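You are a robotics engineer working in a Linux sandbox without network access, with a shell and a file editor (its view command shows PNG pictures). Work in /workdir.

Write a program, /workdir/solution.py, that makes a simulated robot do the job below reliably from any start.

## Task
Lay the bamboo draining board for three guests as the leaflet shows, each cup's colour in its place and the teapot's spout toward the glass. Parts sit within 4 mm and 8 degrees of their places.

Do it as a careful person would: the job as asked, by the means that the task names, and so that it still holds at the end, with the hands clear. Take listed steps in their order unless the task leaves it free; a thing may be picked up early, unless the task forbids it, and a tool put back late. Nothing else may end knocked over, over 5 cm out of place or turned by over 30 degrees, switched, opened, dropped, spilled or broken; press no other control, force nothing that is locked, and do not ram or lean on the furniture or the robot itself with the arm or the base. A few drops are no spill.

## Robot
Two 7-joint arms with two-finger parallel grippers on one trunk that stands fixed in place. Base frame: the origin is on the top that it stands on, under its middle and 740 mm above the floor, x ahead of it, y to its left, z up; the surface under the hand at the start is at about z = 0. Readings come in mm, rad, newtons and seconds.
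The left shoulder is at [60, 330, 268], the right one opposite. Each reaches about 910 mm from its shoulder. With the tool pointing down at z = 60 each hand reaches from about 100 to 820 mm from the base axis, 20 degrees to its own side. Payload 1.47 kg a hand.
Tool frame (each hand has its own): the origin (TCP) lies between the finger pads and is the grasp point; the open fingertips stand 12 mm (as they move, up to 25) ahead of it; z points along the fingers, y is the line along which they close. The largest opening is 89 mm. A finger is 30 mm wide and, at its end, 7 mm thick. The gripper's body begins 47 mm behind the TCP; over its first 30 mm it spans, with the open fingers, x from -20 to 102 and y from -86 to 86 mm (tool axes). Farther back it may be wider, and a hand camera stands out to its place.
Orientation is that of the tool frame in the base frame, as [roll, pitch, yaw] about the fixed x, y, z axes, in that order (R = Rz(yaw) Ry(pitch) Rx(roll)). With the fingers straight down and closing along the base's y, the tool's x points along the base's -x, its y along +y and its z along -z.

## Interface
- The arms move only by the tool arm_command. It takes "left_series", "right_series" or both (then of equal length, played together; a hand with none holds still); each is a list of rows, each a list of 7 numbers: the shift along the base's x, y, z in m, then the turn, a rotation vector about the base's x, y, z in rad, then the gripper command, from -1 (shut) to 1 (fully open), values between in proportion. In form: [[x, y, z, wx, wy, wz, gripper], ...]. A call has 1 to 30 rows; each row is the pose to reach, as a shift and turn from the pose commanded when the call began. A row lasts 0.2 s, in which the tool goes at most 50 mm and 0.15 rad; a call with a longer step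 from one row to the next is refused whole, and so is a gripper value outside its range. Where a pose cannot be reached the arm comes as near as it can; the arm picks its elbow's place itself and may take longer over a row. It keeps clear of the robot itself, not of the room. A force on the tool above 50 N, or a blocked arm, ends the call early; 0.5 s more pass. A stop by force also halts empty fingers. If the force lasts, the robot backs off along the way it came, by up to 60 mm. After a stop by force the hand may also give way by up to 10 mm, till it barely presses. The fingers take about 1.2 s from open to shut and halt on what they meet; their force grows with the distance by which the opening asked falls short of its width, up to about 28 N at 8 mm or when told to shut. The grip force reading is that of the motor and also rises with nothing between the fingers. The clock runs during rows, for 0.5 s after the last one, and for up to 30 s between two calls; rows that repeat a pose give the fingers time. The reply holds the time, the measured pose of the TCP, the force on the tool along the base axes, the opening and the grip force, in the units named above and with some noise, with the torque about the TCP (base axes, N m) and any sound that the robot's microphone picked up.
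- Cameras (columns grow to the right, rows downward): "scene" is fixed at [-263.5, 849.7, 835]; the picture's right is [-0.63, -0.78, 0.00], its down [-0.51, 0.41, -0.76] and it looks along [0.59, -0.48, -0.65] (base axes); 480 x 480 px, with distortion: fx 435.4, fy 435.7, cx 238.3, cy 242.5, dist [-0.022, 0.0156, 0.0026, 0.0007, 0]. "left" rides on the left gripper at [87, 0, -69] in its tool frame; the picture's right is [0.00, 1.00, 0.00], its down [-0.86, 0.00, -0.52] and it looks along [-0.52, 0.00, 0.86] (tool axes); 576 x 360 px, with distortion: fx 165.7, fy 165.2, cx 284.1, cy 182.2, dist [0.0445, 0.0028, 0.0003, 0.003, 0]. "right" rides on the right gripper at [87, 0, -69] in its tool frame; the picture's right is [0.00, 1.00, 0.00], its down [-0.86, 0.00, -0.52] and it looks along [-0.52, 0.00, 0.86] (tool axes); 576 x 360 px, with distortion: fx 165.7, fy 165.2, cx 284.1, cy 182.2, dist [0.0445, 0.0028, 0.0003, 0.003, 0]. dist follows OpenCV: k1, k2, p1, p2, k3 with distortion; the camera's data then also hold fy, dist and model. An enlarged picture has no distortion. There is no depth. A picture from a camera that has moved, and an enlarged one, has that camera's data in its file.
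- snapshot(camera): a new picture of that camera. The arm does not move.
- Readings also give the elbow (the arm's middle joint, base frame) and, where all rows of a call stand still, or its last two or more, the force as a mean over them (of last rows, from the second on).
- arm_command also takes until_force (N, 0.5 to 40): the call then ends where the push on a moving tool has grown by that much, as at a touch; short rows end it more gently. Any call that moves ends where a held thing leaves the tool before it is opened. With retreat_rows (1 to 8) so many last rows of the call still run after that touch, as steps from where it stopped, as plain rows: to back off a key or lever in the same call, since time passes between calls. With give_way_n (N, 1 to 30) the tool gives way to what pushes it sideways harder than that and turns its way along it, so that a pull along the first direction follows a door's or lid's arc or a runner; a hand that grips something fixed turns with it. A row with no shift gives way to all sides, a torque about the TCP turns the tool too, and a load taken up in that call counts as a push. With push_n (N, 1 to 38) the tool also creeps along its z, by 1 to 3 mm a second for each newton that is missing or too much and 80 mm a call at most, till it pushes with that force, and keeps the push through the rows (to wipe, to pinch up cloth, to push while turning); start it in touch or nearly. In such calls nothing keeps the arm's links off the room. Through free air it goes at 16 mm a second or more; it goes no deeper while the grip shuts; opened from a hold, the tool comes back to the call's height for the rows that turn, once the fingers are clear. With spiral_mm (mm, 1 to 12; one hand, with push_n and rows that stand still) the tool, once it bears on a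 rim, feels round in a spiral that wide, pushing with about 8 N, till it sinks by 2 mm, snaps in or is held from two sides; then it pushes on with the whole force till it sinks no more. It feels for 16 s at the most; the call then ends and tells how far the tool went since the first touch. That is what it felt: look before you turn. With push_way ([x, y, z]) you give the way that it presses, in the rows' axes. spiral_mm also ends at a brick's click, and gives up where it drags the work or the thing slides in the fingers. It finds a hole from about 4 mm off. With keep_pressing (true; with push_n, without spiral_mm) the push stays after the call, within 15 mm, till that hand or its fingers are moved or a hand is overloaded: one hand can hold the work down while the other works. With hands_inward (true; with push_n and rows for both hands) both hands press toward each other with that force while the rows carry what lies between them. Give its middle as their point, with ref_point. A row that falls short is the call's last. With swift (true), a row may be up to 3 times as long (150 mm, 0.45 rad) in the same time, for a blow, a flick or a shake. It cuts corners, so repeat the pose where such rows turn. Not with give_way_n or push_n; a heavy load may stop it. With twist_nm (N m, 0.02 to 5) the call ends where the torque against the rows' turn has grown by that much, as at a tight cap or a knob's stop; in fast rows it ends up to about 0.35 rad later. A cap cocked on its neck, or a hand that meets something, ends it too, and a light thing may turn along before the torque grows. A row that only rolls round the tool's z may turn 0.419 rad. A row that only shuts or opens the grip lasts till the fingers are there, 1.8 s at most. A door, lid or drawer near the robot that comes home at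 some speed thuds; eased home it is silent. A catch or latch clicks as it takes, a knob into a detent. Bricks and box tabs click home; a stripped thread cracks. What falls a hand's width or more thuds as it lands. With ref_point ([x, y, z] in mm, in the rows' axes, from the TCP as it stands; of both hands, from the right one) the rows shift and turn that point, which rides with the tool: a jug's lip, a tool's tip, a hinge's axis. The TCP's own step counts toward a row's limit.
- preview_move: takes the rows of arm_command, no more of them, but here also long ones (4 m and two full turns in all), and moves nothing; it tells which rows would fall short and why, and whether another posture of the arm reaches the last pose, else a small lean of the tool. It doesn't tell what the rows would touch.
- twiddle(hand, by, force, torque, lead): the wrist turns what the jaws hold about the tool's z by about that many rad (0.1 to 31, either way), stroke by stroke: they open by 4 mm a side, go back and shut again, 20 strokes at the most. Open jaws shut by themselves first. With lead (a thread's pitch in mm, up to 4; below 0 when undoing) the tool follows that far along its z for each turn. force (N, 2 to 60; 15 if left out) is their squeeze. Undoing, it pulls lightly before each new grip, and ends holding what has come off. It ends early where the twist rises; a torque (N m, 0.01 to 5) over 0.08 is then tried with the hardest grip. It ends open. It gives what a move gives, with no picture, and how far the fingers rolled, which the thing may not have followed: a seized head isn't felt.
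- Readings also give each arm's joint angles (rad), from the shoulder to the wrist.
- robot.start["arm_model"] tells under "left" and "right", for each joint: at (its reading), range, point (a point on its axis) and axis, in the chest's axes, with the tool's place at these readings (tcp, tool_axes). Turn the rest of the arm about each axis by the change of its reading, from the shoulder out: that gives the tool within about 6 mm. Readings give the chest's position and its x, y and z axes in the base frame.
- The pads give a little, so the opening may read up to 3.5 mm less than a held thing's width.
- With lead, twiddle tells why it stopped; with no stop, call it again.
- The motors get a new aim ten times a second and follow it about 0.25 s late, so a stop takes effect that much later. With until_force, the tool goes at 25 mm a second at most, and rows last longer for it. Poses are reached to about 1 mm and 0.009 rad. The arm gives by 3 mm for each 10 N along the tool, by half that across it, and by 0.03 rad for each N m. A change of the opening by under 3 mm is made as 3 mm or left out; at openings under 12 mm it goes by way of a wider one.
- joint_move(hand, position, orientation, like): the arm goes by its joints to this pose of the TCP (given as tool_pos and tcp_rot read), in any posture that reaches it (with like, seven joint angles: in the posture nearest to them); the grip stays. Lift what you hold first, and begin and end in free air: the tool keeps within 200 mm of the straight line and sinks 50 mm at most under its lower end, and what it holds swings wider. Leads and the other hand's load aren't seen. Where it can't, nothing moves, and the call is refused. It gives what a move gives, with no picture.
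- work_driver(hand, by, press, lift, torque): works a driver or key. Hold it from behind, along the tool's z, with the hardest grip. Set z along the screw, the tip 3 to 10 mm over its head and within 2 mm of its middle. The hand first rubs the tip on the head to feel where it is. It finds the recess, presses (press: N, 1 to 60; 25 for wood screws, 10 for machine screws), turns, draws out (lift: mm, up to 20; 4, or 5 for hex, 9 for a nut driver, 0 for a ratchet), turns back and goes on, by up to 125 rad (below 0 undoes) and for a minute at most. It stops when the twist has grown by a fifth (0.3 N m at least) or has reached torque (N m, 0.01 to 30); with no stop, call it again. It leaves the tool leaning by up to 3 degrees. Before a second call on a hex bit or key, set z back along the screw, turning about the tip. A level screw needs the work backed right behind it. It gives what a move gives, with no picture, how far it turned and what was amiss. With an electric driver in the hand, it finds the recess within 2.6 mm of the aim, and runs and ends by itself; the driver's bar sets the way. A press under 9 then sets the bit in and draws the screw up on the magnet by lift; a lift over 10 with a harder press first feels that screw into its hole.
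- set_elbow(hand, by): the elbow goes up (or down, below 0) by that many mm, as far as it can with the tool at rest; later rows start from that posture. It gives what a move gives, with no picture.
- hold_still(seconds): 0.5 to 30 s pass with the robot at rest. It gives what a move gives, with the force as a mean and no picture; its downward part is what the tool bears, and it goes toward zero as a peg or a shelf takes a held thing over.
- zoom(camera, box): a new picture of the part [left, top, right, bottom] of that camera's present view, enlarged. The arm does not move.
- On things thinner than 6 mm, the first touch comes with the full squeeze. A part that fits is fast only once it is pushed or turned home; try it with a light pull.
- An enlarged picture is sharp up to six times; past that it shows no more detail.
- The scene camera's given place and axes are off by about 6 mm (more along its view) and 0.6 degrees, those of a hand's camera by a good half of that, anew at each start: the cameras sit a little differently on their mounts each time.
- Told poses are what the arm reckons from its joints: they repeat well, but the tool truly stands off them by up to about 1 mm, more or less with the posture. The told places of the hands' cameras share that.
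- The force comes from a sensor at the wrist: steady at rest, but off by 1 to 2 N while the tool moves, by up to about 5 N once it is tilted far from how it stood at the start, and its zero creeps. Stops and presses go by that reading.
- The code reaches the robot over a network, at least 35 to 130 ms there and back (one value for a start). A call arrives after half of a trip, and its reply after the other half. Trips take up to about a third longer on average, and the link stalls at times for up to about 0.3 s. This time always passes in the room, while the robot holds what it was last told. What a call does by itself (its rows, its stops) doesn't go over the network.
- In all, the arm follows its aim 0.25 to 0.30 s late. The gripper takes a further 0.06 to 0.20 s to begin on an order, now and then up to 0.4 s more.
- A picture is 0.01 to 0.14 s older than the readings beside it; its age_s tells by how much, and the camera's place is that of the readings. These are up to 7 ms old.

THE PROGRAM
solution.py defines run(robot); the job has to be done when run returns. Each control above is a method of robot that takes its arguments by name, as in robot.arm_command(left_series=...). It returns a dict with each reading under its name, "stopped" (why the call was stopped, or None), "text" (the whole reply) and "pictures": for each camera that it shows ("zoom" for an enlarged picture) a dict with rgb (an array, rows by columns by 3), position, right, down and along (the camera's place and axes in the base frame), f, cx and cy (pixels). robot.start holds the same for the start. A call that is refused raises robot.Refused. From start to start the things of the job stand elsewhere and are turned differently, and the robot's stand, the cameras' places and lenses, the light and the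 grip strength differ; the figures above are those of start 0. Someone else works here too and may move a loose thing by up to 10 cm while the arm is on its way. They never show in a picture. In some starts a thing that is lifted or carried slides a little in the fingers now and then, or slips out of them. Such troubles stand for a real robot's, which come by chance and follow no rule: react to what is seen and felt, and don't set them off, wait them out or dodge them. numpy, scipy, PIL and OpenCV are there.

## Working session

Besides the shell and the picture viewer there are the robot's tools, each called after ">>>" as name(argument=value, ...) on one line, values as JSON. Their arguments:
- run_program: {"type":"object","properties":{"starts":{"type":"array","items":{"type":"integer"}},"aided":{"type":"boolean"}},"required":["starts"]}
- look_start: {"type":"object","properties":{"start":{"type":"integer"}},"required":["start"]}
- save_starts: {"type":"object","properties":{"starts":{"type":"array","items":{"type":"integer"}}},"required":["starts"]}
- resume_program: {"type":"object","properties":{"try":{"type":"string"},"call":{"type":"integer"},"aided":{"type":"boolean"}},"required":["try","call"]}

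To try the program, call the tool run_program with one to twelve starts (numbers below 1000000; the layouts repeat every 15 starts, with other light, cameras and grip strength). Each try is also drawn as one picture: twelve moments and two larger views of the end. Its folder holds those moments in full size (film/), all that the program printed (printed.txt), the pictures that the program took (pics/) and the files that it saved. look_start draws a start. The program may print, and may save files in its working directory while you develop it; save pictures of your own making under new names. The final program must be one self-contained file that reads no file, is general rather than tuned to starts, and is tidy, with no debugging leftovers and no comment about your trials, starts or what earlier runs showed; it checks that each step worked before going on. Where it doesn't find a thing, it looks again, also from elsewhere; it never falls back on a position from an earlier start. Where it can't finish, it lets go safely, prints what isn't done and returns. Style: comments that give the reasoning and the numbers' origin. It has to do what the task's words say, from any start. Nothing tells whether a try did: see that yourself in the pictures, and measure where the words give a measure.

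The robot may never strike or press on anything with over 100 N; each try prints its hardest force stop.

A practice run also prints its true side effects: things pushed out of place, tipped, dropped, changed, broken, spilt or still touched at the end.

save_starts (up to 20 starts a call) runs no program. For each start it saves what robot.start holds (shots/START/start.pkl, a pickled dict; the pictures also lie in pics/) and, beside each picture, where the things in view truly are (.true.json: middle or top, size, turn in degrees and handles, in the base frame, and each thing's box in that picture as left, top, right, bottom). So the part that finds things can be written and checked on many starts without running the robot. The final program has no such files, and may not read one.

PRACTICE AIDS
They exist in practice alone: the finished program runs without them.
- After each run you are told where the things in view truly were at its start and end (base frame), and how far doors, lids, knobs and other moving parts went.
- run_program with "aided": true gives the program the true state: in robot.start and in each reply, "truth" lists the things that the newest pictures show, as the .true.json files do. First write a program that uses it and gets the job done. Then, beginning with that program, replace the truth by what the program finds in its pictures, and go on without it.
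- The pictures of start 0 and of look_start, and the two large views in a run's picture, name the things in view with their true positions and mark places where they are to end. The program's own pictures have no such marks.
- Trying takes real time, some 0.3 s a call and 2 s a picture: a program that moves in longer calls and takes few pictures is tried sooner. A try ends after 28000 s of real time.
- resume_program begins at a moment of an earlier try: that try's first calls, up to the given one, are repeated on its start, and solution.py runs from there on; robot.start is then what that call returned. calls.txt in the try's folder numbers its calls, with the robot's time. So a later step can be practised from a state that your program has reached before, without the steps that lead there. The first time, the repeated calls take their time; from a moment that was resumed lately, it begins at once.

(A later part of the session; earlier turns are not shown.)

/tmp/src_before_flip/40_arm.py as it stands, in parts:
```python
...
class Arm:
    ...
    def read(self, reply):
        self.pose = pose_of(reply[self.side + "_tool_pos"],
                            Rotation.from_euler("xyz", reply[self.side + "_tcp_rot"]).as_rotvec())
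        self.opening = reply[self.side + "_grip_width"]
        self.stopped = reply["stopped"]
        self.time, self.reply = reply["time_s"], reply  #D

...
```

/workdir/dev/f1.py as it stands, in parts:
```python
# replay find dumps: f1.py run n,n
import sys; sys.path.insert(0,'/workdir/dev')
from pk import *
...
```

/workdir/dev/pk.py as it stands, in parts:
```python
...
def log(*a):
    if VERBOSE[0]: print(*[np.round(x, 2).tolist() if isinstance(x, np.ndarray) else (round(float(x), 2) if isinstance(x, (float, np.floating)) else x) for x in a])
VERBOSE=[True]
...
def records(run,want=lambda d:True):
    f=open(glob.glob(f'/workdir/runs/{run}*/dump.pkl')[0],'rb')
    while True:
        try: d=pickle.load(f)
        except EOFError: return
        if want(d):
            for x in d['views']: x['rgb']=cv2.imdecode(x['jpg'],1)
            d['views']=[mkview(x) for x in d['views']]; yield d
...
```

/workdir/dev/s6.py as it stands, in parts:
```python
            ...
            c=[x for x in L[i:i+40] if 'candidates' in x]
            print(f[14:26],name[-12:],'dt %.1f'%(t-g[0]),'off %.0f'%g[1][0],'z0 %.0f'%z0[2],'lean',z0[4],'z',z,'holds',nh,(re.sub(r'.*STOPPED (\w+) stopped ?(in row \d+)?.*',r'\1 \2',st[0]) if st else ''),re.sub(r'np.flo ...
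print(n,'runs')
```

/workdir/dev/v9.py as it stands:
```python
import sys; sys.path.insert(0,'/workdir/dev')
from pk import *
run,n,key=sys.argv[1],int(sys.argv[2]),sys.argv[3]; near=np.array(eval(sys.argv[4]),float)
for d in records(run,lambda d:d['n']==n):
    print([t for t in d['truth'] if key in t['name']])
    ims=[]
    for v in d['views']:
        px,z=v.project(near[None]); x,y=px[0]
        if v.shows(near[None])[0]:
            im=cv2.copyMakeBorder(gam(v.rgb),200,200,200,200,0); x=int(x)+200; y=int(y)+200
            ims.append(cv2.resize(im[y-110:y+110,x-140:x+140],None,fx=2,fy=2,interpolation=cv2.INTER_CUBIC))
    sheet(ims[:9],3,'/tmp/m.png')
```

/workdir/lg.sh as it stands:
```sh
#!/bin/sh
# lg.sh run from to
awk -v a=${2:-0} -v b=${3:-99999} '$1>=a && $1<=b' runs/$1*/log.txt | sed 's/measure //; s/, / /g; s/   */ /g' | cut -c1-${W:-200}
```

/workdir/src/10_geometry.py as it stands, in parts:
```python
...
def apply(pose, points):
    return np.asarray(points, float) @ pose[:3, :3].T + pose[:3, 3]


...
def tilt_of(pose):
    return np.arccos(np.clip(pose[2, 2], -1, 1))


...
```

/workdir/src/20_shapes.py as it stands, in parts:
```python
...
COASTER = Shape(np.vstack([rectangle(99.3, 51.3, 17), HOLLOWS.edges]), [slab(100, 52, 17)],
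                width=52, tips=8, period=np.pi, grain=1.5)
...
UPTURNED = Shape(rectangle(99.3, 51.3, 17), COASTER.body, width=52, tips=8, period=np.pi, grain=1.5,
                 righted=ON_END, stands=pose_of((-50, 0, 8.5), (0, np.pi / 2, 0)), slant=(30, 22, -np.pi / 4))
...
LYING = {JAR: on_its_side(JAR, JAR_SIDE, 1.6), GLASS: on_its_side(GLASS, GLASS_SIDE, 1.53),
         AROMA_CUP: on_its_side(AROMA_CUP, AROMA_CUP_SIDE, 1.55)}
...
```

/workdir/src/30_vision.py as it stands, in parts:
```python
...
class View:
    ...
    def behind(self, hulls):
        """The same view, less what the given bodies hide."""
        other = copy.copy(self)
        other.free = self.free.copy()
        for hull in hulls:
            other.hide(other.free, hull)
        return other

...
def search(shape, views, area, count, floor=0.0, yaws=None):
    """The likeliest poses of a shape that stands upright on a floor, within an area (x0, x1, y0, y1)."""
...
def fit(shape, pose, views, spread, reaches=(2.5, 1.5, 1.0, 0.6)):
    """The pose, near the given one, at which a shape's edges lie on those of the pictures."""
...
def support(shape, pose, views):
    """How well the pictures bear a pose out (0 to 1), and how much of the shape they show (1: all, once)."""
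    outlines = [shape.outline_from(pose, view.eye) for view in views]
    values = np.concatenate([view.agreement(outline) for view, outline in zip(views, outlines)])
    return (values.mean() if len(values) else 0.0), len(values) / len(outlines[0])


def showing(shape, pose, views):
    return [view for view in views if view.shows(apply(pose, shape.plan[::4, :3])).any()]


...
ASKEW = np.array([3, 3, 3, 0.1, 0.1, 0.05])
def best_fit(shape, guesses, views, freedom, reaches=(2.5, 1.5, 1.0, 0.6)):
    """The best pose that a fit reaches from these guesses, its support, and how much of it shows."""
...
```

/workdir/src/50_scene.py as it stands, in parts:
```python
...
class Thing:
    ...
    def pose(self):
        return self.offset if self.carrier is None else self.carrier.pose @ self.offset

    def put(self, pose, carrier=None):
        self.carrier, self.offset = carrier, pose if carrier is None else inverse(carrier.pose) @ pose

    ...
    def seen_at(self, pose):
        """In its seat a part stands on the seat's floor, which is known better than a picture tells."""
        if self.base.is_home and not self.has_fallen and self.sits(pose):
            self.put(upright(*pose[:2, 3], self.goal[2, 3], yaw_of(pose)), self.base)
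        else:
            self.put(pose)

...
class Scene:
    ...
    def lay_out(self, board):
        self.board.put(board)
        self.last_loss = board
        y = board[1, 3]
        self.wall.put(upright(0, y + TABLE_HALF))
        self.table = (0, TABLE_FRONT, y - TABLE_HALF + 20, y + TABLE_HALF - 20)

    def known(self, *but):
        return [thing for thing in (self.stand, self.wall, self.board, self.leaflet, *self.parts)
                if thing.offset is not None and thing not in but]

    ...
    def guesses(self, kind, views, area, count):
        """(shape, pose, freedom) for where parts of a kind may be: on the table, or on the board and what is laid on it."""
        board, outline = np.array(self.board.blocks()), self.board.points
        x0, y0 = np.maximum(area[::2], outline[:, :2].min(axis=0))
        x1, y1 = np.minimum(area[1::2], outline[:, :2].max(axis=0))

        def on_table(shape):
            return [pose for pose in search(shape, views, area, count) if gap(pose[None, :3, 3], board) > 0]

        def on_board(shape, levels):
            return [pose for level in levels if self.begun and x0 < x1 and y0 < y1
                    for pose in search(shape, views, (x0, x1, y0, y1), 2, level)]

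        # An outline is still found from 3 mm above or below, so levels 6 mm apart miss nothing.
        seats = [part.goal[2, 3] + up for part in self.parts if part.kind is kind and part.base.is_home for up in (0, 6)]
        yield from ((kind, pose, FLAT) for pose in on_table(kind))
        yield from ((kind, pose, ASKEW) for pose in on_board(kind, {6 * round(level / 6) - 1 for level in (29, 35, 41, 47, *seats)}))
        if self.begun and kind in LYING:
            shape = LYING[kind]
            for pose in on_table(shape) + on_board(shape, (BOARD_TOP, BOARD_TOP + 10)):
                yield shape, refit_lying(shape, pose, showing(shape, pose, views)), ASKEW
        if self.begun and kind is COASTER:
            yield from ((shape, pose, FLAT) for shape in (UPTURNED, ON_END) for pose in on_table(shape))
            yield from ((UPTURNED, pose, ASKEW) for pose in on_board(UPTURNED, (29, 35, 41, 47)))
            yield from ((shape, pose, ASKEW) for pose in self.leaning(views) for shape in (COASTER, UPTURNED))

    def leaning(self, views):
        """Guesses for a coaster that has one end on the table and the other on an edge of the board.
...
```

```bash
cd /workdir; for s in 186 188 191 194; do echo == $s; grep -E " plan | drag |TROUBLE|STOPPED|DROP|LANDED|FLIPPED|stopped|touched|dragged|SOUND|REFUSED" runs/026_start$s/log.txt | grep -v "(move)" | sed 's/ cups. coaster//' | cut -c1-190 | head -32; done
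```

```text
== 186
  96.0 green plan 0.01 right [790.01, 1.17, 29.45, 0.54, -0.79] None
 159.9 green plan 0.02 right [385.78, 0.36, 87.45, 0.69, 0.79] None
 218.0 FLIPPED True {'name': 'oblong coaster', 'centre': [381.0, -485.0, 9.0], 'size': [100.0, 52.0, 17.0], 'yaw': 0.0, 'tilt': 178, 'foot_top_z': [0.0, 19.0]}
 253.5 DROP white side 1 yaw 0.14 [209.46, 40.65, 64.14]
 278.3 LANDED [527.84, 94.73, 9.0] tilt 178 found (True, 'err [-26.6, -194.3, 44.6] ttilt 0')
 318.4 DROP blue side 1 yaw -2.7 [199.7, -32.0, 71.29]
 348.9 LANDED [527.84, 94.73, 9.0] tilt 178 found (False, 'err [-117.8, 330.6, 21.7] ttilt 178')
 348.9 blue plan 4.85 left [536.21, -1.23, 45.0, 1.59, -0.07] [380.0, 325.54]
 379.3 TROUBLE things have moved round the blue
 379.3 blue plan 5.11 right [229.2, 0.72, 44.46, -0.35, 0.1] [380.0, -304.46]
 418.6 white plan 0.01 right [490.57, 1.2, 75.62, 0.37, -0.02] [530.0, -514.46]
 426.0 TROUBLE things have moved round the white
 426.0 TROUBLE no hand has room to move the white
 426.0 TROUBLE no hand has room to move the white
 426.0 TROUBLE no hand has room to move the white
 426.0 TROUBLE no hand has room to move the white
 426.0 TROUBLE no hand has room to move the white
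 426.0 TROUBLE no hand has room to move the white
 426.0 TROUBLE no hand has room to move the white
 426.0 TROUBLE no hand has room to move the white
 426.0 TROUBLE no hand has room to move the white
== 188
 100.0 green plan 4.18 left [205.51, 1.15, 32.75, 0.62, 0.17] [320.0, 642.82]
 165.8 green plan 0.04 left [383.57, 0.95, 29.45, -0.95, -0.79] None
 204.2 green plan 0.03 left [463.22, 0.74, 87.45, -0.74, 0.79] None
 268.8 FLIPPED True {'name': 'oblong coaster', 'centre': [379.0, 643.0, 9.0], 'size': [100.0, 52.0, 17.0], 'yaw': 180.0, 'tilt': 180, 'foot_top_z': [0.0, 17.0]}
 307.7 DROP white side 1 yaw 7.39 [190.08, 59.06, 75.06]
 332.5 LANDED [247.18, 59.11, 9.0] tilt 180 found (True, 'err [-0.3, 0.7, -0.5] ttilt 180')
 373.0 DROP blue side 1 yaw -27.03 [204.56, 0.83, 81.67]
 403.1 LANDED [208.21, 4.09, 36.0] tilt 16 found (False, 'err [-0.2, 1.1, 0.4] ttilt 16')
 403.1 blue plan 0.2 left [549.97, -1.07, 57.65, 0.67, 0.1] [380.0, 402.82]
 462.0 green plan 0.04 left [421.03, 0.84, 29.45, -0.84, -0.79] None
 501.5 green plan 0.02 left [485.33, 0.7, 87.45, -0.7, 0.79] None
 540.1 green plan 0.05 left [328.36, 0.22, 30.54, -0.23, 0.0] None
 574.2 white plan 0.05 left [470.0, 0.73, 30.54, -0.73, 0.0] None
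 608.2 blue plan 2.56 right [349.64, 0.42, 30.54, -0.46, -0.0] [470.0, -527.18]
 648.1 blue plan 0.01 right [421.56, -0.49, 29.45, 0.48, -0.79] None
 684.4 blue plan 0.27 right [490.73, -0.35, 87.45, 0.35, 0.79] None
 720.4 blue plan 0.03 right [455.06, -0.45, 30.54, 0.45, 0.0] None
== 191
 100.7 green plan 0.28 left [195.8, 0.65, 29.45, -2.36, -0.79] None
 174.6 green plan 0.03 left [352.2, 0.78, 87.45, -0.78, 0.79] None
 232.4 FLIPPED True {'name': 'oblong coaster', 'centre': [260.0, 607.0, 10.0], 'size': [100.0, 52.0, 17.0], 'yaw': 0.0, 'tilt': 177, 'foot_top_z': [0.0, 20.0]}
 262.9 DROP white side 1 yaw -17.98 [191.78, -55.1, 66.12]
 287.9 LANDED [-280.67, 25.63, 9.0] tilt 0 found (False, 'err [-115.0, -485.6, -0.5] ttilt 0')
 326.3 DROP blue side 1 yaw -13.03 [184.59, 5.68, 73.84]
 359.0 LANDED [-280.67, 25.63, 9.0] tilt 0 found (False, 'err [-36.0, -479.5, 22.6] ttilt 0')
 359.0 blue plan 2.37 left [457.33, -1.04, 57.69, 0.52, 0.13] [530.0, 487.3]
 406.8 STOPPED arm_command stopped in row 12 (left hand): the held thing left the tool; the commanded pose is now the measured one
 406.8   stopped stopped in row 12 (left hand): the held thing left the tool; the commanded pose is now the measured one [0.52, 0.78, 4.04]
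 433.2 TROUBLE the left hand met something
 433.2 green plan 0.06 left [321.76, 1.05, 29.45, -1.05, -0.79] None
 483.5 green plan 0.03 left [394.66, 0.78, 87.45, -0.78, 0.79] None
 520.3 green plan 2.21 left [506.95, 0.31, 32.75, -0.3, 0.17] None
 558.7 white plan 0.08 left [383.8, 0.93, 30.54, -0.93, 0.0] None
 591.8 blue drag left [431.54, -1.16, 41.74, -0.41, 0.0] [-60.62, -35.0] tilt 0.0
 606.1   touched [0.17, -0.17, -0.34] True
 611.6   dragged [-60.03, -35.17, -0.54] None
 666.5 blue plan 0.43 right [262.58, 1.06, 30.54, -1.13, 0.0] None
== 194
  93.8 green plan 0.02 left [414.05, 0.6, 29.45, 0.7, -0.79] None
 164.9 green plan 3.14 left [470.99, 0.73, 82.54, -2.83, 0.0] [320.0, 525.44]
 199.0 green plan 0.13 left [323.2, 0.58, 87.45, -1.63, 0.79] None
 253.7 FLIPPED True {'name': 'oblong coaster', 'centre': [380.0, 555.0, 9.0], 'size': [100.0, 52.0, 17.0], 'yaw': 180.0, 'tilt': 180, 'foot_top_z': [0.0, 17.0]}
 286.4 DROP white side 0 yaw 16.27 [63.84, -116.34, 63.02]
 309.2 LANDED [28.26, -217.23, 9.0] tilt 0 found (False, 'err [79.7, -40.2, -0.5] ttilt 0')
 350.0 DROP blue side 1 yaw 48.65 [196.22, -36.38, 99.28]
 379.0 LANDED [28.26, -217.23, 9.0] tilt 0 found (False, 'err [194.3, -181.4, -0.5] ttilt 0')
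 379.0 green plan 0.33 left [422.35, 0.56, 29.45, 2.57, -0.79] None
 424.5 green plan 0.02 left [383.95, 0.63, 87.45, -0.63, 0.79] None
 458.6 green plan 2.19 left [401.83, 0.6, 32.75, -0.59, 0.17] None
 493.0 white drag right [439.25, 1.29, 41.74, -1.29, 0.0] [-60.62, 35.0] tilt 0.0
 514.7   touched [0.13, -0.34, -0.44] True
 520.1   dragged [-59.97, 34.96, -0.44] None
 578.4 white plan 0.99 right [448.88, 1.42, 30.54, 0.14, -0.0] None
 597.5 TROUBLE the white is not where it was
 597.5 white plan 1.25 right [408.61, 1.51, 32.75, 0.06, 0.17] None
 632.5 blue drag left [447.59, -1.01, 41.74, -0.56, 0.0] [-49.5, -49.5] tilt 0.0
 654.7   touched [-0.58, 0.85, -0.24] True
 660.0   dragged [-48.98, -48.95, -0.44] None
 723.0 blue plan 0.05 right [301.87, 0.88, 30.54, -0.83, 0.0] None
```

```bash
cd /workdir && W=230 ./lg.sh 026_start186 250 427 | grep -v travel | sed 's/ cups. coaster//; s/np.float64//g' | head -60; python3 dev/f1.py 026_start186:$(grep " find " runs/026_start186/log.txt | awk '{print $3}' | sed -n 3,4p | paste -sd,)
```

```text
 253.5 DROP white side 1 yaw 0.14 [209.46 40.65 64.14]
 278.3 candidates [((0.57) False [222.0 41.0 21.0]) ((0.58) False [221.0 -71.0 21.0]) ((0.88) True [222.0 41.0 21.0]) ((0.88) True [221.0 -71.0 21.0]) ((0.58) True [238.0 128.0 45.
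 278.3 find 24 [("white" [238.0 128.0 45.0])]
 278.3 LANDED [527.84 94.73 9.0] tilt 178 found (True 'err [-26.6 -194.3 44.6] ttilt 0')
 305.2 25 board moved [2.24 0.9 -0.0] tilt 0.0 yaw -0.08 sup 0.95 seen 0.31 err [2.2 1.0 -0.5] ttilt 0
 305.2 26 blue moved [0.24 -0.09 -0.0] tilt 0.0 yaw -0.05 sup 0.79 seen 1.0 err [1.1 -0.4 -0.5] ttilt 0
 305.2 face 0.81 1.0
 308.4 27 blue moved [-0.13 -0.19 0.06] tilt 0.0 yaw 0.0 sup 0.65 seen 1.0 err [0.9 -0.6 -0.4] ttilt 0
 308.4 face 0.71 1.0
 309.9 28 blue moved [0.43 0.34 -0.02] tilt 0.0 yaw -0.08 sup 0.68 seen 1.0 err [1.4 -0.2 -0.5] ttilt 0
 309.9 face 0.77 1.0
 311.5 gripped 52.0 offset [0.55 0.45 31.16]
 311.5 29 blue moved [1.41 0.08 0.8] tilt 0.47 yaw 0.28 sup 0.7 seen 0.81 err [2.7 -0.2 0.3] ttilt 0
 311.5 hold 52.0 [1.17 1.73 30.36]
 313.5 30 blue moved [-0.26 -0.51 -0.85] tilt 0.06 yaw 0.01 sup 0.65 seen 0.81 err [2.5 -0.8 19.2] ttilt 0
 313.5 hold 52.0 [0.6 1.68 31.21]
 318.4 DROP blue side 1 yaw -2.7 [199.7 -32.0 71.29]
 348.9 candidates [((0.69) False [364.0 -165.0 0.0]) ((0.51) False [221.0 -70.0 22.0]) ((0.52) False [222.0 41.0 22.0]) ((0.64) True [364.0 -165.0 0.0]) ((0.8) True [221.0 -70.0 22
 348.9 find 31 [("blue" [263.0 -149.0 24.0])]
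 348.9 LANDED [527.84 94.73 9.0] tilt 178 found (False 'err [-117.8 330.6 21.7] ttilt 178')
 348.9 blue plan 4.85 left [536.21 -1.23 45.0 1.59 -0.07] [380.0 325.54]
 379.3 32 board moved [1.3 -1.05 0.0] tilt 0.0 yaw -0.13 sup 0.92 seen 0.47 err [1.3 -0.9 -0.5] ttilt 0
 379.3 33 white tasting cup moved [1.46 -0.77 0.0] tilt 0.0 yaw 0.0 sup 0.08 seen 0.81 err [2.0 -0.3 -0.5] ttilt 0
 379.3 candidates []
 379.3 find 34 [('white tasting cup' None)]
 379.3 35 blue moved [1.57 -1.39 0.61] tilt 40.59 yaw -0.27 sup 0.68 seen 0.6 err [-116.3 329.1 22.2] ttilt 178
 379.3 face 0.63 0.86
 379.3 TROUBLE (move) things have moved round the blue
 379.3 TROUBLE things have moved round the blue
 379.3 blue plan 5.11 right [229.2 0.72 44.46 -0.35 0.1] [380.0 -304.46]
 398.4 36 board moved [0.84 -0.75 -0.0] tilt 0.0 yaw -0.03 sup 0.96 seen 0.34 err [0.8 -0.6 -0.5] ttilt 0
 398.4 37 white tasting cup moved [-0.86 -0.31 -0.0] tilt 0.0 yaw 0.0 sup 0.13 seen 0.75 err [-0.3 0.1 -0.5] ttilt 0
 398.4 candidates []
 398.4 find 38 [('white tasting cup' None)]
 398.4 39 blue moved [-0.81 0.57 -0.46] tilt 40.3 yaw 0.23 sup 0.81 seen 0.65 err [-117.1 329.7 21.8] ttilt 178
 398.4 face 0.81 0.87
 401.6 40 blue moved [0.2 -0.36 0.47] tilt 40.4 yaw -0.24 sup 0.84 seen 0.56 err [-117.0 329.3 22.3] ttilt 178
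 401.6 face 0.82 0.81
 403.2 41 blue moved [-0.13 -0.15 -0.08] tilt 40.55 yaw 0.04 sup 0.77 seen 0.56 err [-117.1 329.2 22.2] ttilt 178
 403.2 face 0.85 0.76
 405.2 gripped 52.0 offset [42.01 -0.29 21.22]
 405.2 42 blue moved [0.17 -0.49 -0.23] tilt 39.64 yaw 1.08 sup 0.85 seen 0.44 err [-116.8 328.8 22.0] ttilt 178
 405.2 hold 52.0 [41.98 0.26 21.09]
 406.7 43 blue moved [0.02 -0.01 -0.28] tilt 39.1 yaw 0.2 sup 0.87 seen 0.54 err [-117.0 329.1 42.1] ttilt 178
 406.7 hold 52.0 [42.01 0.44 21.3]
 410.8 44 blue moved [-0.37 0.45 -1.16] tilt 1.06 yaw -0.16 sup 0.82 seen 0.82 err [-1.6 180.9 58.1] ttilt 178
 410.8 hold 52.0 [42.04 0.02 22.53]
 410.8 45 blue tasting cup moved [0.0 0.0 0.0] tilt 0.0 yaw 0.0 sup 0.0 seen 0.0 err [0.5 0.3 -0.5] ttilt 0
 413.9 46 blue moved [-0.27 -0.27 0.16] tilt 0.12 yaw 0.12 sup 0.81 seen 0.82 err [-1.1 180.8 4.3] ttilt 178
 413.9 hold 52.0 [41.74 0.29 22.46]
 414.8 over [0.21 0.05 1.32] tool err [0.19 0.05 -0.69]
 416.2 down [0.57 0.15 -0.21] True
 418.6 left [0.57 0.15 0.0] home False
 418.6 white plan 0.01 right [490.57 1.2 75.62 0.37 -0.02] [530.0 -514.46]
 426.0 47 board moved [-0.66 0.29 0.0] tilt 0.0 yaw -0.1 sup 0.94 seen 0.72 err [-0.7 0.4 -0.5] ttilt 0
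 426.0 48 white moved [-18.47 -16.78 -12.51] tilt 14.75 yaw 0.05 sup 0.62 seen 0.99 err [-42.9 -210.9 31.8] ttilt 0
 426.0 face -0.0 1.0
 426.0 TROUBLE (move) things have moved round the white
 426.0 TROUBLE things have moved round the white
 426.0 TROUBLE no hand has room to move the white
026_start186 24 16s white cups' coaster None
   truth [([265.0, 322.0, 9.0], 0, 49.0), ([473.0, 221.0, 9.0], 0, 67.0), ([381.0, -485.0, 9.0], 178, 0.0)]
026_start186 31 20s blue cups' coaster ('up', array([ 263.2, -154.4,   30.7]), 'tilt', 40, 'yaw', 12, 'sup', array([0.76, 6.18]))
   truth [([265.0, 322.0, 9.0], 0, 49.0), ([473.0, 221.0, 9.0], 0, 67.0), ([381.0, -485.0, 9.0], 178, 0.0)]
```

View /workdir/runs/026_start186/film.png

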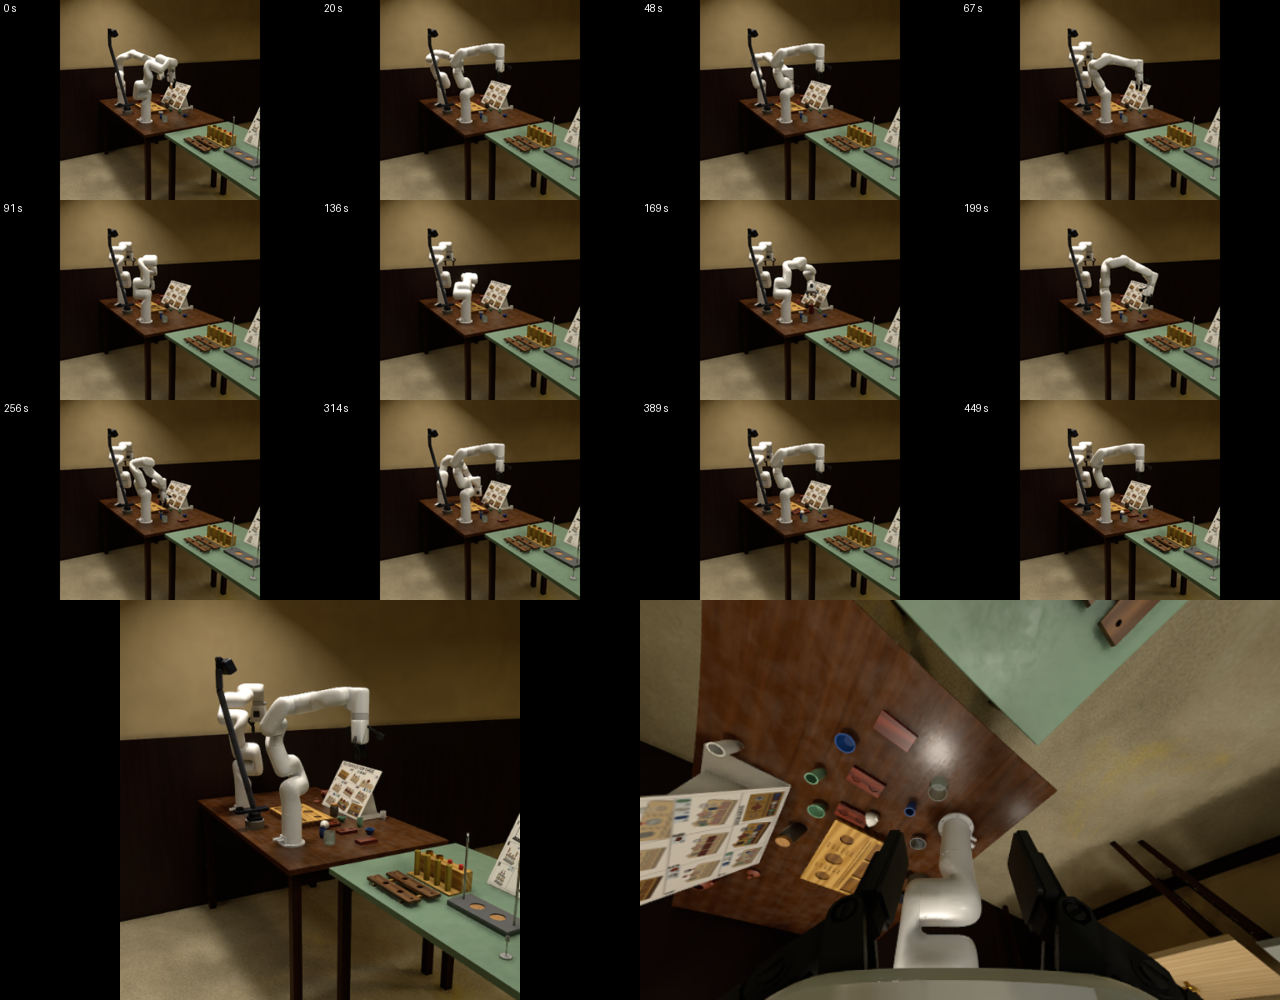

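```bash
cd /workdir && grep candidates runs/026_start186/log.txt | sed 's/np.float64//g' | sed -n 2,4p; python3 dev/v9.py 026_start186 24 coaster "(340,-170,10)"
```

```text
 218.0    candidates [((0.59), False, [382.0, -485.0, -0.0]), ((0.94), True, [381.0, -485.0, -0.0])]
 278.3    candidates [((0.57), False, [222.0, 41.0, 21.0]), ((0.58), False, [221.0, -71.0, 21.0]), ((0.88), True, [222.0, 41.0, 21.0]), ((0.88), True, [221.0, -71.0, 21.0]), ((0.58), True, [238.0, 128.0, 45.0]), ((0.52), False, [341.0, -167.0, 19.0])]
 348.9    candidates [((0.69), False, [364.0, -165.0, 0.0]), ((0.51), False, [221.0, -70.0, 22.0]), ((0.52), False, [222.0, 41.0, 22.0]), ((0.64), True, [364.0, -165.0, 0.0]), ((0.8), True, [221.0, -70.0, 22.0]), ((0.84), True, [222.0, 41.0, 22.0]), ((0.77), False, [263.0, -149.0, 24.0]), ((0.77), True, [263.0, -149.0, 24.0])]
[{'name': 'oblong coaster', 'centre': [265.0, 322.0, 9.0], 'size': [100.0, 52.0, 17.0], 'yaw': 49.0, 'tilt': 0, 'foot_top_z': [0.0, 17.0]}, {'name': 'oblong coaster', 'centre': [473.0, 221.0, 9.0], 'size': [100.0, 52.0, 17.0], 'yaw': 67.0, 'tilt': 0, 'foot_top_z': [0.0, 17.0]}, {'name': 'oblong coaster', 'centre': [381.0, -485.0, 9.0], 'size': [100.0, 52.0, 17.0], 'yaw': 0.0, 'tilt': 178, 'foot_top_z': [0.0, 19.0]}]
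```

View /tmp/m.png

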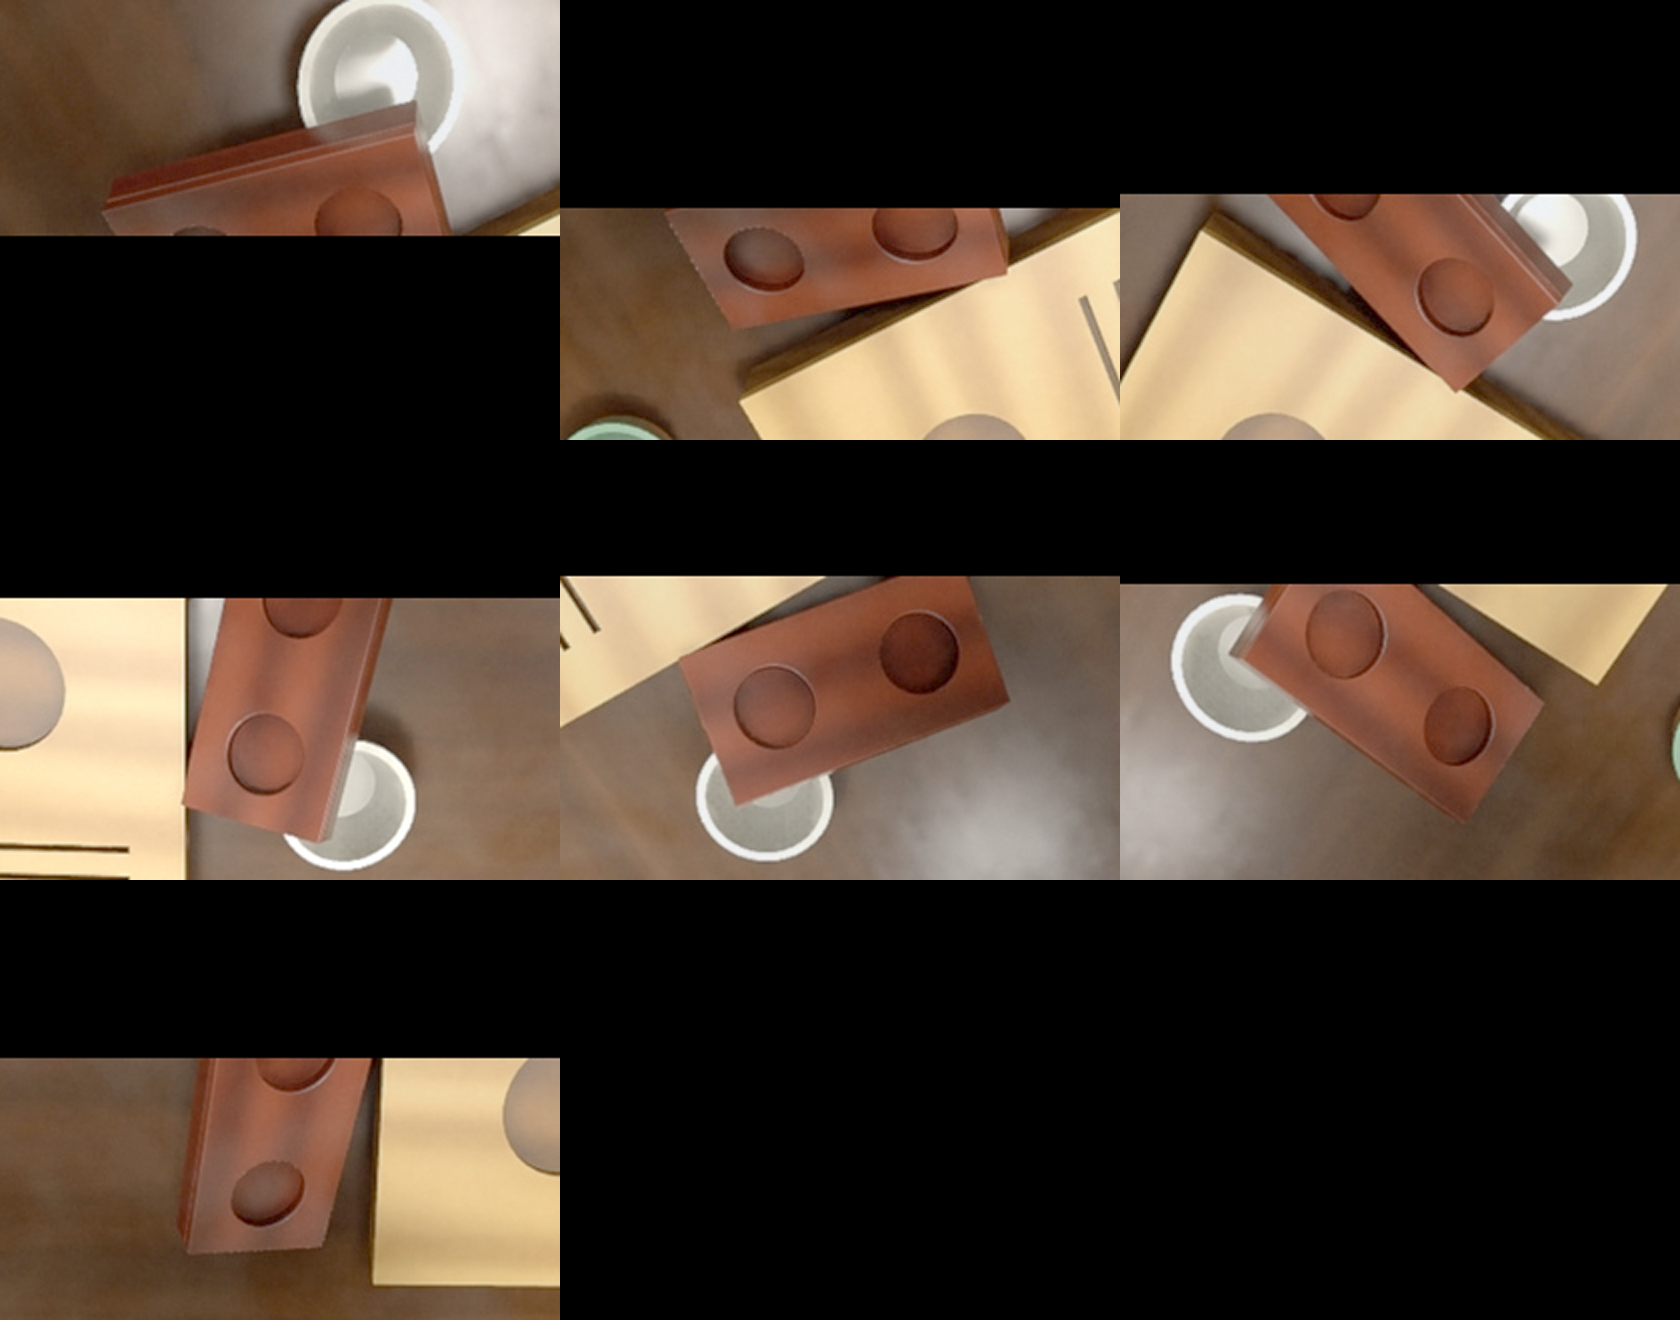

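```bash
cd /workdir && cat > dev/f2.py <<'EOF'
import sys; sys.path.insert(0,'/workdir/dev')
from pk import *
import time
VERBOSE[0]=False
for a in sys.argv[1:]:
    run,ns=a.split(':'); ns=[int(n) for n in ns.split(',')]
    for d in records(run,lambda d:d['n'] in ns and d['kind']=='find'):
        sc=Scene(); sc.lay_out(d['known']['board']); sc.begun=True
        for p in sc.parts:
            if p.name in d['known'] and p.name not in d['names']: p.put(d['known'][p.name]); p.seen_at(p.pose)
        hulls=[apply(o.pose,h) for o in sc.known() if o in sc.parts for h in o.shape.hulls]
        views=[v.behind(hulls) for v in d['views']]
        print(run,d['n'])
        for label,gen in (('levels',lambda:[p for z in (8,16,24,32,40,48,56,64,72) for p in search(COASTER,views,d['area'],2,z)]),('slopes',lambda:list(sc.leaning(views)))):
            t0=time.time(); G=gen(); t1=time.time(); res=[]
            for g in G:
                vs=showing(COASTER,g,views)
                p=fit(UPTURNED,g,vs,3*ASKEW,(10,8,6,5,4,3))
                for sh in (COASTER,UPTURNED):
                    q,s,seen=best_fit(sh,[p],vs,ASKEW)
                    if q is not None and seen>.5: res.append((round(float(s),2),sh is COASTER,q[:3,3].round().tolist(),round(np.degrees(tilt_of(q))),round(seen,1)))
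            out=[]
            for r in sorted(res,reverse=True):
                if all(np.linalg.norm(np.subtract(r[2],o[2]))>4 for o in out): out.append(r)
            print('  ',label,f'{t1-t0:.0f}+{time.time()-t1:.0f}s',*out[:4])
EOF
(python3 dev/f2.py 026_start186:24,31 023_start152:143,156 > /tmp/a.txt & python3 dev/f2.py 024_start168:127,136,140 025_start181:121 > /tmp/b.txt; wait); cat /tmp/a.txt /tmp/b.txt
```

```text
026_start186 24
   levels 13+3s (0.88, False, [221.0, -71.0, 21.0], 7, 6.7) (0.86, False, [222.0, 42.0, 21.0], 7, 5.7) (0.55, False, [239.0, 130.0, 44.0], 1, 3.2) (0.44, False, [226.0, -82.0, 53.0], 5, 6.8)
   slopes 6+3s (0.82, True, [336.0, -175.0, 21.0], 25, 5.4) (0.52, False, [340.0, -157.0, 12.0], 17, 5.2) (0.44, False, [341.0, -146.0, 6.0], 40, 5.5) (0.4, False, [158.0, 164.0, 12.0], 15, 2.7)
026_start186 31
   levels 16+4s (0.83, False, [222.0, 41.0, 22.0], 7, 5.1) (0.83, False, [222.0, -71.0, 22.0], 7, 6.1) (0.6, False, [265.0, -149.0, 17.0], 21, 5.3) (0.59, False, [361.0, -163.0, 10.0], 11, 5.7)
   slopes 8+4s (0.71, False, [263.0, -149.0, 22.0], 36, 5.2) (0.6, False, [265.0, -149.0, 17.0], 21, 5.3) (0.56, False, [260.0, -140.0, 32.0], 47, 5.8) (0.38, False, [409.0, 163.0, 8.0], 36, 4.5)
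023_start152 143
   levels 16+3s (0.84, False, [253.0, -353.0, 20.0], 5, 3.2) (0.7, False, [261.0, -86.0, 19.0], 2, 4.3) (0.62, False, [437.0, -171.0, 14.0], 33, 6.1) (0.6, False, [266.0, -342.0, 33.0], 28, 3.6)
   slopes 5+3s (0.78, False, [440.0, -171.0, 21.0], 55, 6.1) (0.62, False, [437.0, -171.0, 14.0], 33, 6.1) (0.32, False, [294.0, -58.0, 5.0], 52, 5.6) (0.31, False, [286.0, -53.0, 6.0], 41, 5.5)
023_start152 156
   levels 18+1s (0.88, False, [237.0, -109.0, 20.0], 1, 1.1) (0.86, False, [271.0, -84.0, 57.0], 4, 0.6) (0.85, True, [290.0, -73.0, 78.0], 0, 0.6) (0.83, False, [290.0, -206.0, 91.0], 11, 0.6)
   slopes 4+2s (0.75, False, [440.0, -170.0, 20.0], 55, 3.2) (0.53, False, [437.0, -172.0, 12.0], 34, 3.3) (0.41, False, [438.0, -155.0, 6.0], 34, 3.5) (0.38, False, [205.0, -249.0, 27.0], 27, 1.0)
024_start168 127
   levels 14+4s (0.87, False, [249.0, 62.0, 23.0], 6, 3.6) (0.82, False, [251.0, 174.0, 25.0], 12, 6.5) (0.75, False, [249.0, 69.0, 25.0], 11, 3.7) (0.56, False, [267.0, 77.0, 48.0], 4, 4.2)
   slopes 6+4s (0.4, False, [445.0, 78.0, 12.0], 17, 4.9) (0.39, False, [444.0, 67.0, 12.0], 17, 4.9) (0.37, False, [438.0, 69.0, 8.0], 31, 5.3) (0.37, False, [428.0, 69.0, 5.0], 50, 5.4)
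024_start168 136
   levels 22+3s (0.9, False, [253.0, 174.0, 22.0], 6, 5.5) (0.81, False, [249.0, 62.0, 22.0], 6, 2.7) (0.6, False, [272.0, 184.0, 49.0], 3, 5.1) (0.6, False, [266.0, 205.0, 69.0], 36, 4.7)
   slopes 6+4s (0.43, False, [437.0, 118.0, 7.0], 36, 4.9) (0.41, False, [451.0, 54.0, 21.0], 3, 3.7) (0.38, False, [438.0, 222.0, 7.0], 39, 5.0) (0.35, False, [438.0, 53.0, 9.0], 29, 4.5)
024_start168 140
   levels 17+1s (0.75, False, [262.0, 327.0, 21.0], 3, 3.7) (0.73, False, [241.0, 222.0, 50.0], 4, 1.6) (0.67, False, [676.0, 259.0, 45.0], 9, 1.0) (0.65, False, [659.0, 271.0, 55.0], 9, 1.0)
   slopes 4+2s (0.5, False, [447.0, 172.0, 10.0], 19, 0.8) (0.43, False, [450.0, 180.0, 12.0], 13, 0.9) (0.39, False, [190.0, 92.0, 8.0], 27, 1.7) (0.31, False, [450.0, 345.0, 28.0], 34, 0.7)
025_start181 121
   levels 10+3s (0.9, False, [62.0, 112.0, -1.0], 1, 6.1) (0.72, False, [255.0, -52.0, 23.0], 8, 6.2) (0.54, False, [245.0, 143.0, 68.0], 1, 2.6) (0.54, False, [242.0, 135.0, 75.0], 16, 2.3)
   slopes 7+4s (0.35, False, [378.0, -143.0, 16.0], 8, 5.1) (0.33, False, [344.0, -137.0, 11.0], 22, 6.1) (0.33, False, [206.0, 163.0, 5.0], 49, 6.1) (0.32, False, [510.0, -42.0, -9.0], 13, 3.3)
```

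```bash
cd /workdir && python3 - <<'EOF'
import sys; sys.path.insert(0,'dev'); from ed import sub
sub('50_scene.py', [
('''            yield from ((shape, pose, ASKEW) for pose in self.leaning(views) for shape in (COASTER, UPTURNED))
''','''            for pose in self.leaning(views):
                # It may just as well lean on another part, and then lies only roughly in the plane that was searched.
                loosely = fit(UPTURNED, pose, showing(UPTURNED, pose, views), 3 * ASKEW, (10, 8, 6, 5, 4, 3))
                yield from itertools.product((COASTER, UPTURNED), (pose, loosely), [ASKEW])
''')])
EOF
cat > dev/f3.py <<'EOF'
# all real finds of strays: their support and seen
import sys; sys.path.insert(0,'/workdir/dev')
from pk import *
import re
VERBOSE[0]=False
for f in sorted(glob.glob('/workdir/runs/0[12][0-9]_*/log.txt'))[int(sys.argv[1])::2]:
    run=f.split('/')[-2]
    if run<'017': continue
    L=open(f).read().splitlines(); want={}
    for i,l in enumerate(L):
        m=re.match(r'\s*[\d.]+\s+find (\d+) \[\((.*), \[(.*?)\]\)\]$',l)
        if m and '), (' not in l and (abs(float(m[3].split(',')[2]))>3 or 'True' in L[i-1]): want[int(m[1])]=1
    want=list(want)[:3]
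    if not want: continue
    for d in records(run+'/../'+run,lambda d:d['n'] in want):
        sc=Scene(); sc.lay_out(d['known']['board']); sc.begun=True
        for p in sc.parts:
            if p.name in d['known'] and p.name not in d['names']: p.put(d['known'][p.name]); p.seen_at(p.pose)
        p=[p for p in sc.parts if p.name in d['names']][0]; pose=d['known'].get(p.name)
        if pose is None: continue
        bases=[b for q in sc.parts if q.kind is p.kind and q.base.is_home for b in (q.base,q.base.base)]
        hulls=[apply(o.pose,h) for o in sc.known(*bases) if o in sc.parts for h in o.shape.hulls]
        views=[v.behind(hulls) for v in d['views']]
        best=max(((*support(s,pose,views),s is p.kind) for s in [p.kind]+([LYING[p.kind]] if p.kind in LYING else [])+([UPTURNED] if p.kind is COASTER else [])))
        print(run,d['n'],len(views),p.name[-14:],pose[:3,3].round(),'sup %.2f seen %.1f'%best[:2],'upright' if best[2] else 'fallen')
EOF
(python3 dev/f3.py 0 > /tmp/a.txt & python3 dev/f3.py 1 > /tmp/b.txt; wait); cat /tmp/a.txt /tmp/b.txt | sort | awk '{print}' | cut -c1-110
```

```text
017_start85 127 4  cups' coaster [258. -29.  50.] sup 0.79 seen 0.4 fallen
017_start85 130 4  cups' coaster [255.  94.  46.] sup 0.44 seen 0.3 fallen
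017_start86 39 18 glass [ 478. -163.   -0.] sup 0.67 seen 3.1 fallen
018_start84 9 18 leaf jar [219. 299.  44.] sup -0.12 seen 0.3 upright
018_start89 11 18 leaf jar [ 514. -157.    0.] sup 0.02 seen 0.4 upright
019_start104 15 36 leaf jar [ 450. -233.   -2.] sup 0.69 seen 4.8 fallen
019_start104 18 4 reen aroma cup [ 326. -261.   -4.] sup 0.89 seen 0.6 fallen
019_start104 28 36 reen aroma cup [ 376. -339.   -0.] sup 0.83 seen 7.2 fallen
019_start115 13 36 leaf jar [ 388. -420.   -2.] sup 0.72 seen 4.7 fallen
019_start115 24 36 reen aroma cup [393. 374.  -0.] sup 0.81 seen 6.3 fallen
019_start115 29 36 leaf jar [ 389. -420.   -1.] sup 0.68 seen 5.4 fallen
019_start98 12 36 leaf jar [334. 436.  -1.] sup 0.67 seen 6.1 fallen
019_start98 23 36 reen aroma cup [481. 403.   0.] sup 0.74 seen 6.0 fallen
019_start98 29 36 leaf jar [334. 435.  -1.] sup 0.68 seen 6.0 fallen
019_start99 11 36 leaf jar [ 394. -232.   -2.] sup 0.67 seen 6.0 fallen
019_start99 22 36 reen aroma cup [429. -96.  -1.] sup 0.80 seen 5.2 fallen
020_start112 34 4 glass [ 328. -225.    0.] sup 0.89 seen 0.6 upright
021_start128 19 4 leaf jar [368. 179.  29.] sup 0.75 seen 1.3 upright
021_start145 137 36 reen aroma cup [213.  28.  36.] sup 0.91 seen 6.1 upright
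023_start152 156 36  cups' coaster [295. -90.  51.] sup 0.67 seen 1.6 fallen
023_start152 176 36  cups' coaster [ 243. -298.   50.] sup 0.68 seen 1.1 fallen
023_start152 198 36  cups' coaster [ 243. -300.   48.] sup 0.68 seen 1.2 fallen
023_start164 90 36  cups' coaster [248. 232.  34.] sup 0.87 seen 6.4 fallen
024_start165 65 36 sieve [356. 155.  79.] sup 0.84 seen 6.2 upright
024_start165 78 36 lid [342. 274.  89.] sup 0.52 seen 6.6 upright
024_start165 89 36 lid [341. 274.  89.] sup 0.52 seen 7.1 upright
024_start166 47 36 teapot [424. 121.  36.] sup 0.75 seen 6.0 upright
024_start168 140 36  cups' coaster [244. 320.  46.] sup 0.57 seen 1.9 fallen
024_start168 161 4  cups' coaster [345. 333.  30.] sup 0.76 seen 0.8 fallen
024_start168 82 36 lid [424. 249.  36.] sup 0.76 seen 6.8 upright
024_start170 46 36 teapot [291. -25.  36.] sup 0.77 seen 5.9 upright
024_start172 35 36 glass [371. 124.  36.] sup 0.72 seen 6.3 upright
024_start173 133 36  cups' coaster [307.  -1.  36.] sup 0.60 seen 5.5 upright
024_start173 64 36 sieve [ 387. -113.   35.] sup 0.96 seen 6.7 upright
025_start180 132 36  cups' coaster [288. 204.  37.] sup 0.72 seen 5.2 upright
025_start180 154 36  cups' coaster [291. 201.  35.] sup 0.74 seen 4.9 fallen
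025_start181 155 36 reen aroma cup [334.  -1.  35.] sup 0.87 seen 5.8 upright
025_start184 132 36  cups' coaster [ 309. -147.   36.] sup 0.71 seen 5.2 fallen
025_start185 46 36 teapot [285. -25.  36.] sup 0.73 seen 6.1 upright
026_start186 17 36  cups' coaster [ 381. -485.   -0.] sup 0.94 seen 6.3 fallen
026_start186 24 36  cups' coaster [238. 128.  45.] sup 0.58 seen 3.3 fallen
026_start186 31 36  cups' coaster [ 263. -149.   24.] sup 0.76 seen 5.2 fallen
026_start188 15 36  cups' coaster [380. 642.  -0.] sup 0.95 seen 6.4 fallen
026_start188 23 36  cups' coaster [ 379. -186.   -0.] sup 0.85 seen 5.7 fallen
026_start188 31 36  cups' coaster [ 324. -145.   28.] sup 0.83 seen 4.6 fallen
026_start191 11 36  cups' coaster [259. 608.  -0.] sup 0.94 seen 6.2 fallen
026_start191 18 36  cups' coaster [232. -66.   0.] sup 0.91 seen 6.2 fallen
026_start191 25 36  cups' coaster [311. -55.  25.] sup 0.75 seen 4.7 upright
026_start194 17 36  cups' coaster [379. 556.  -0.] sup 0.92 seen 6.3 fallen
026_start194 23 36  cups' coaster [183.  92.   0.] sup 0.81 seen 6.2 fallen
026_start194 30 36  cups' coaster [297. -49.   0.] sup 0.91 seen 6.1 fallen
```

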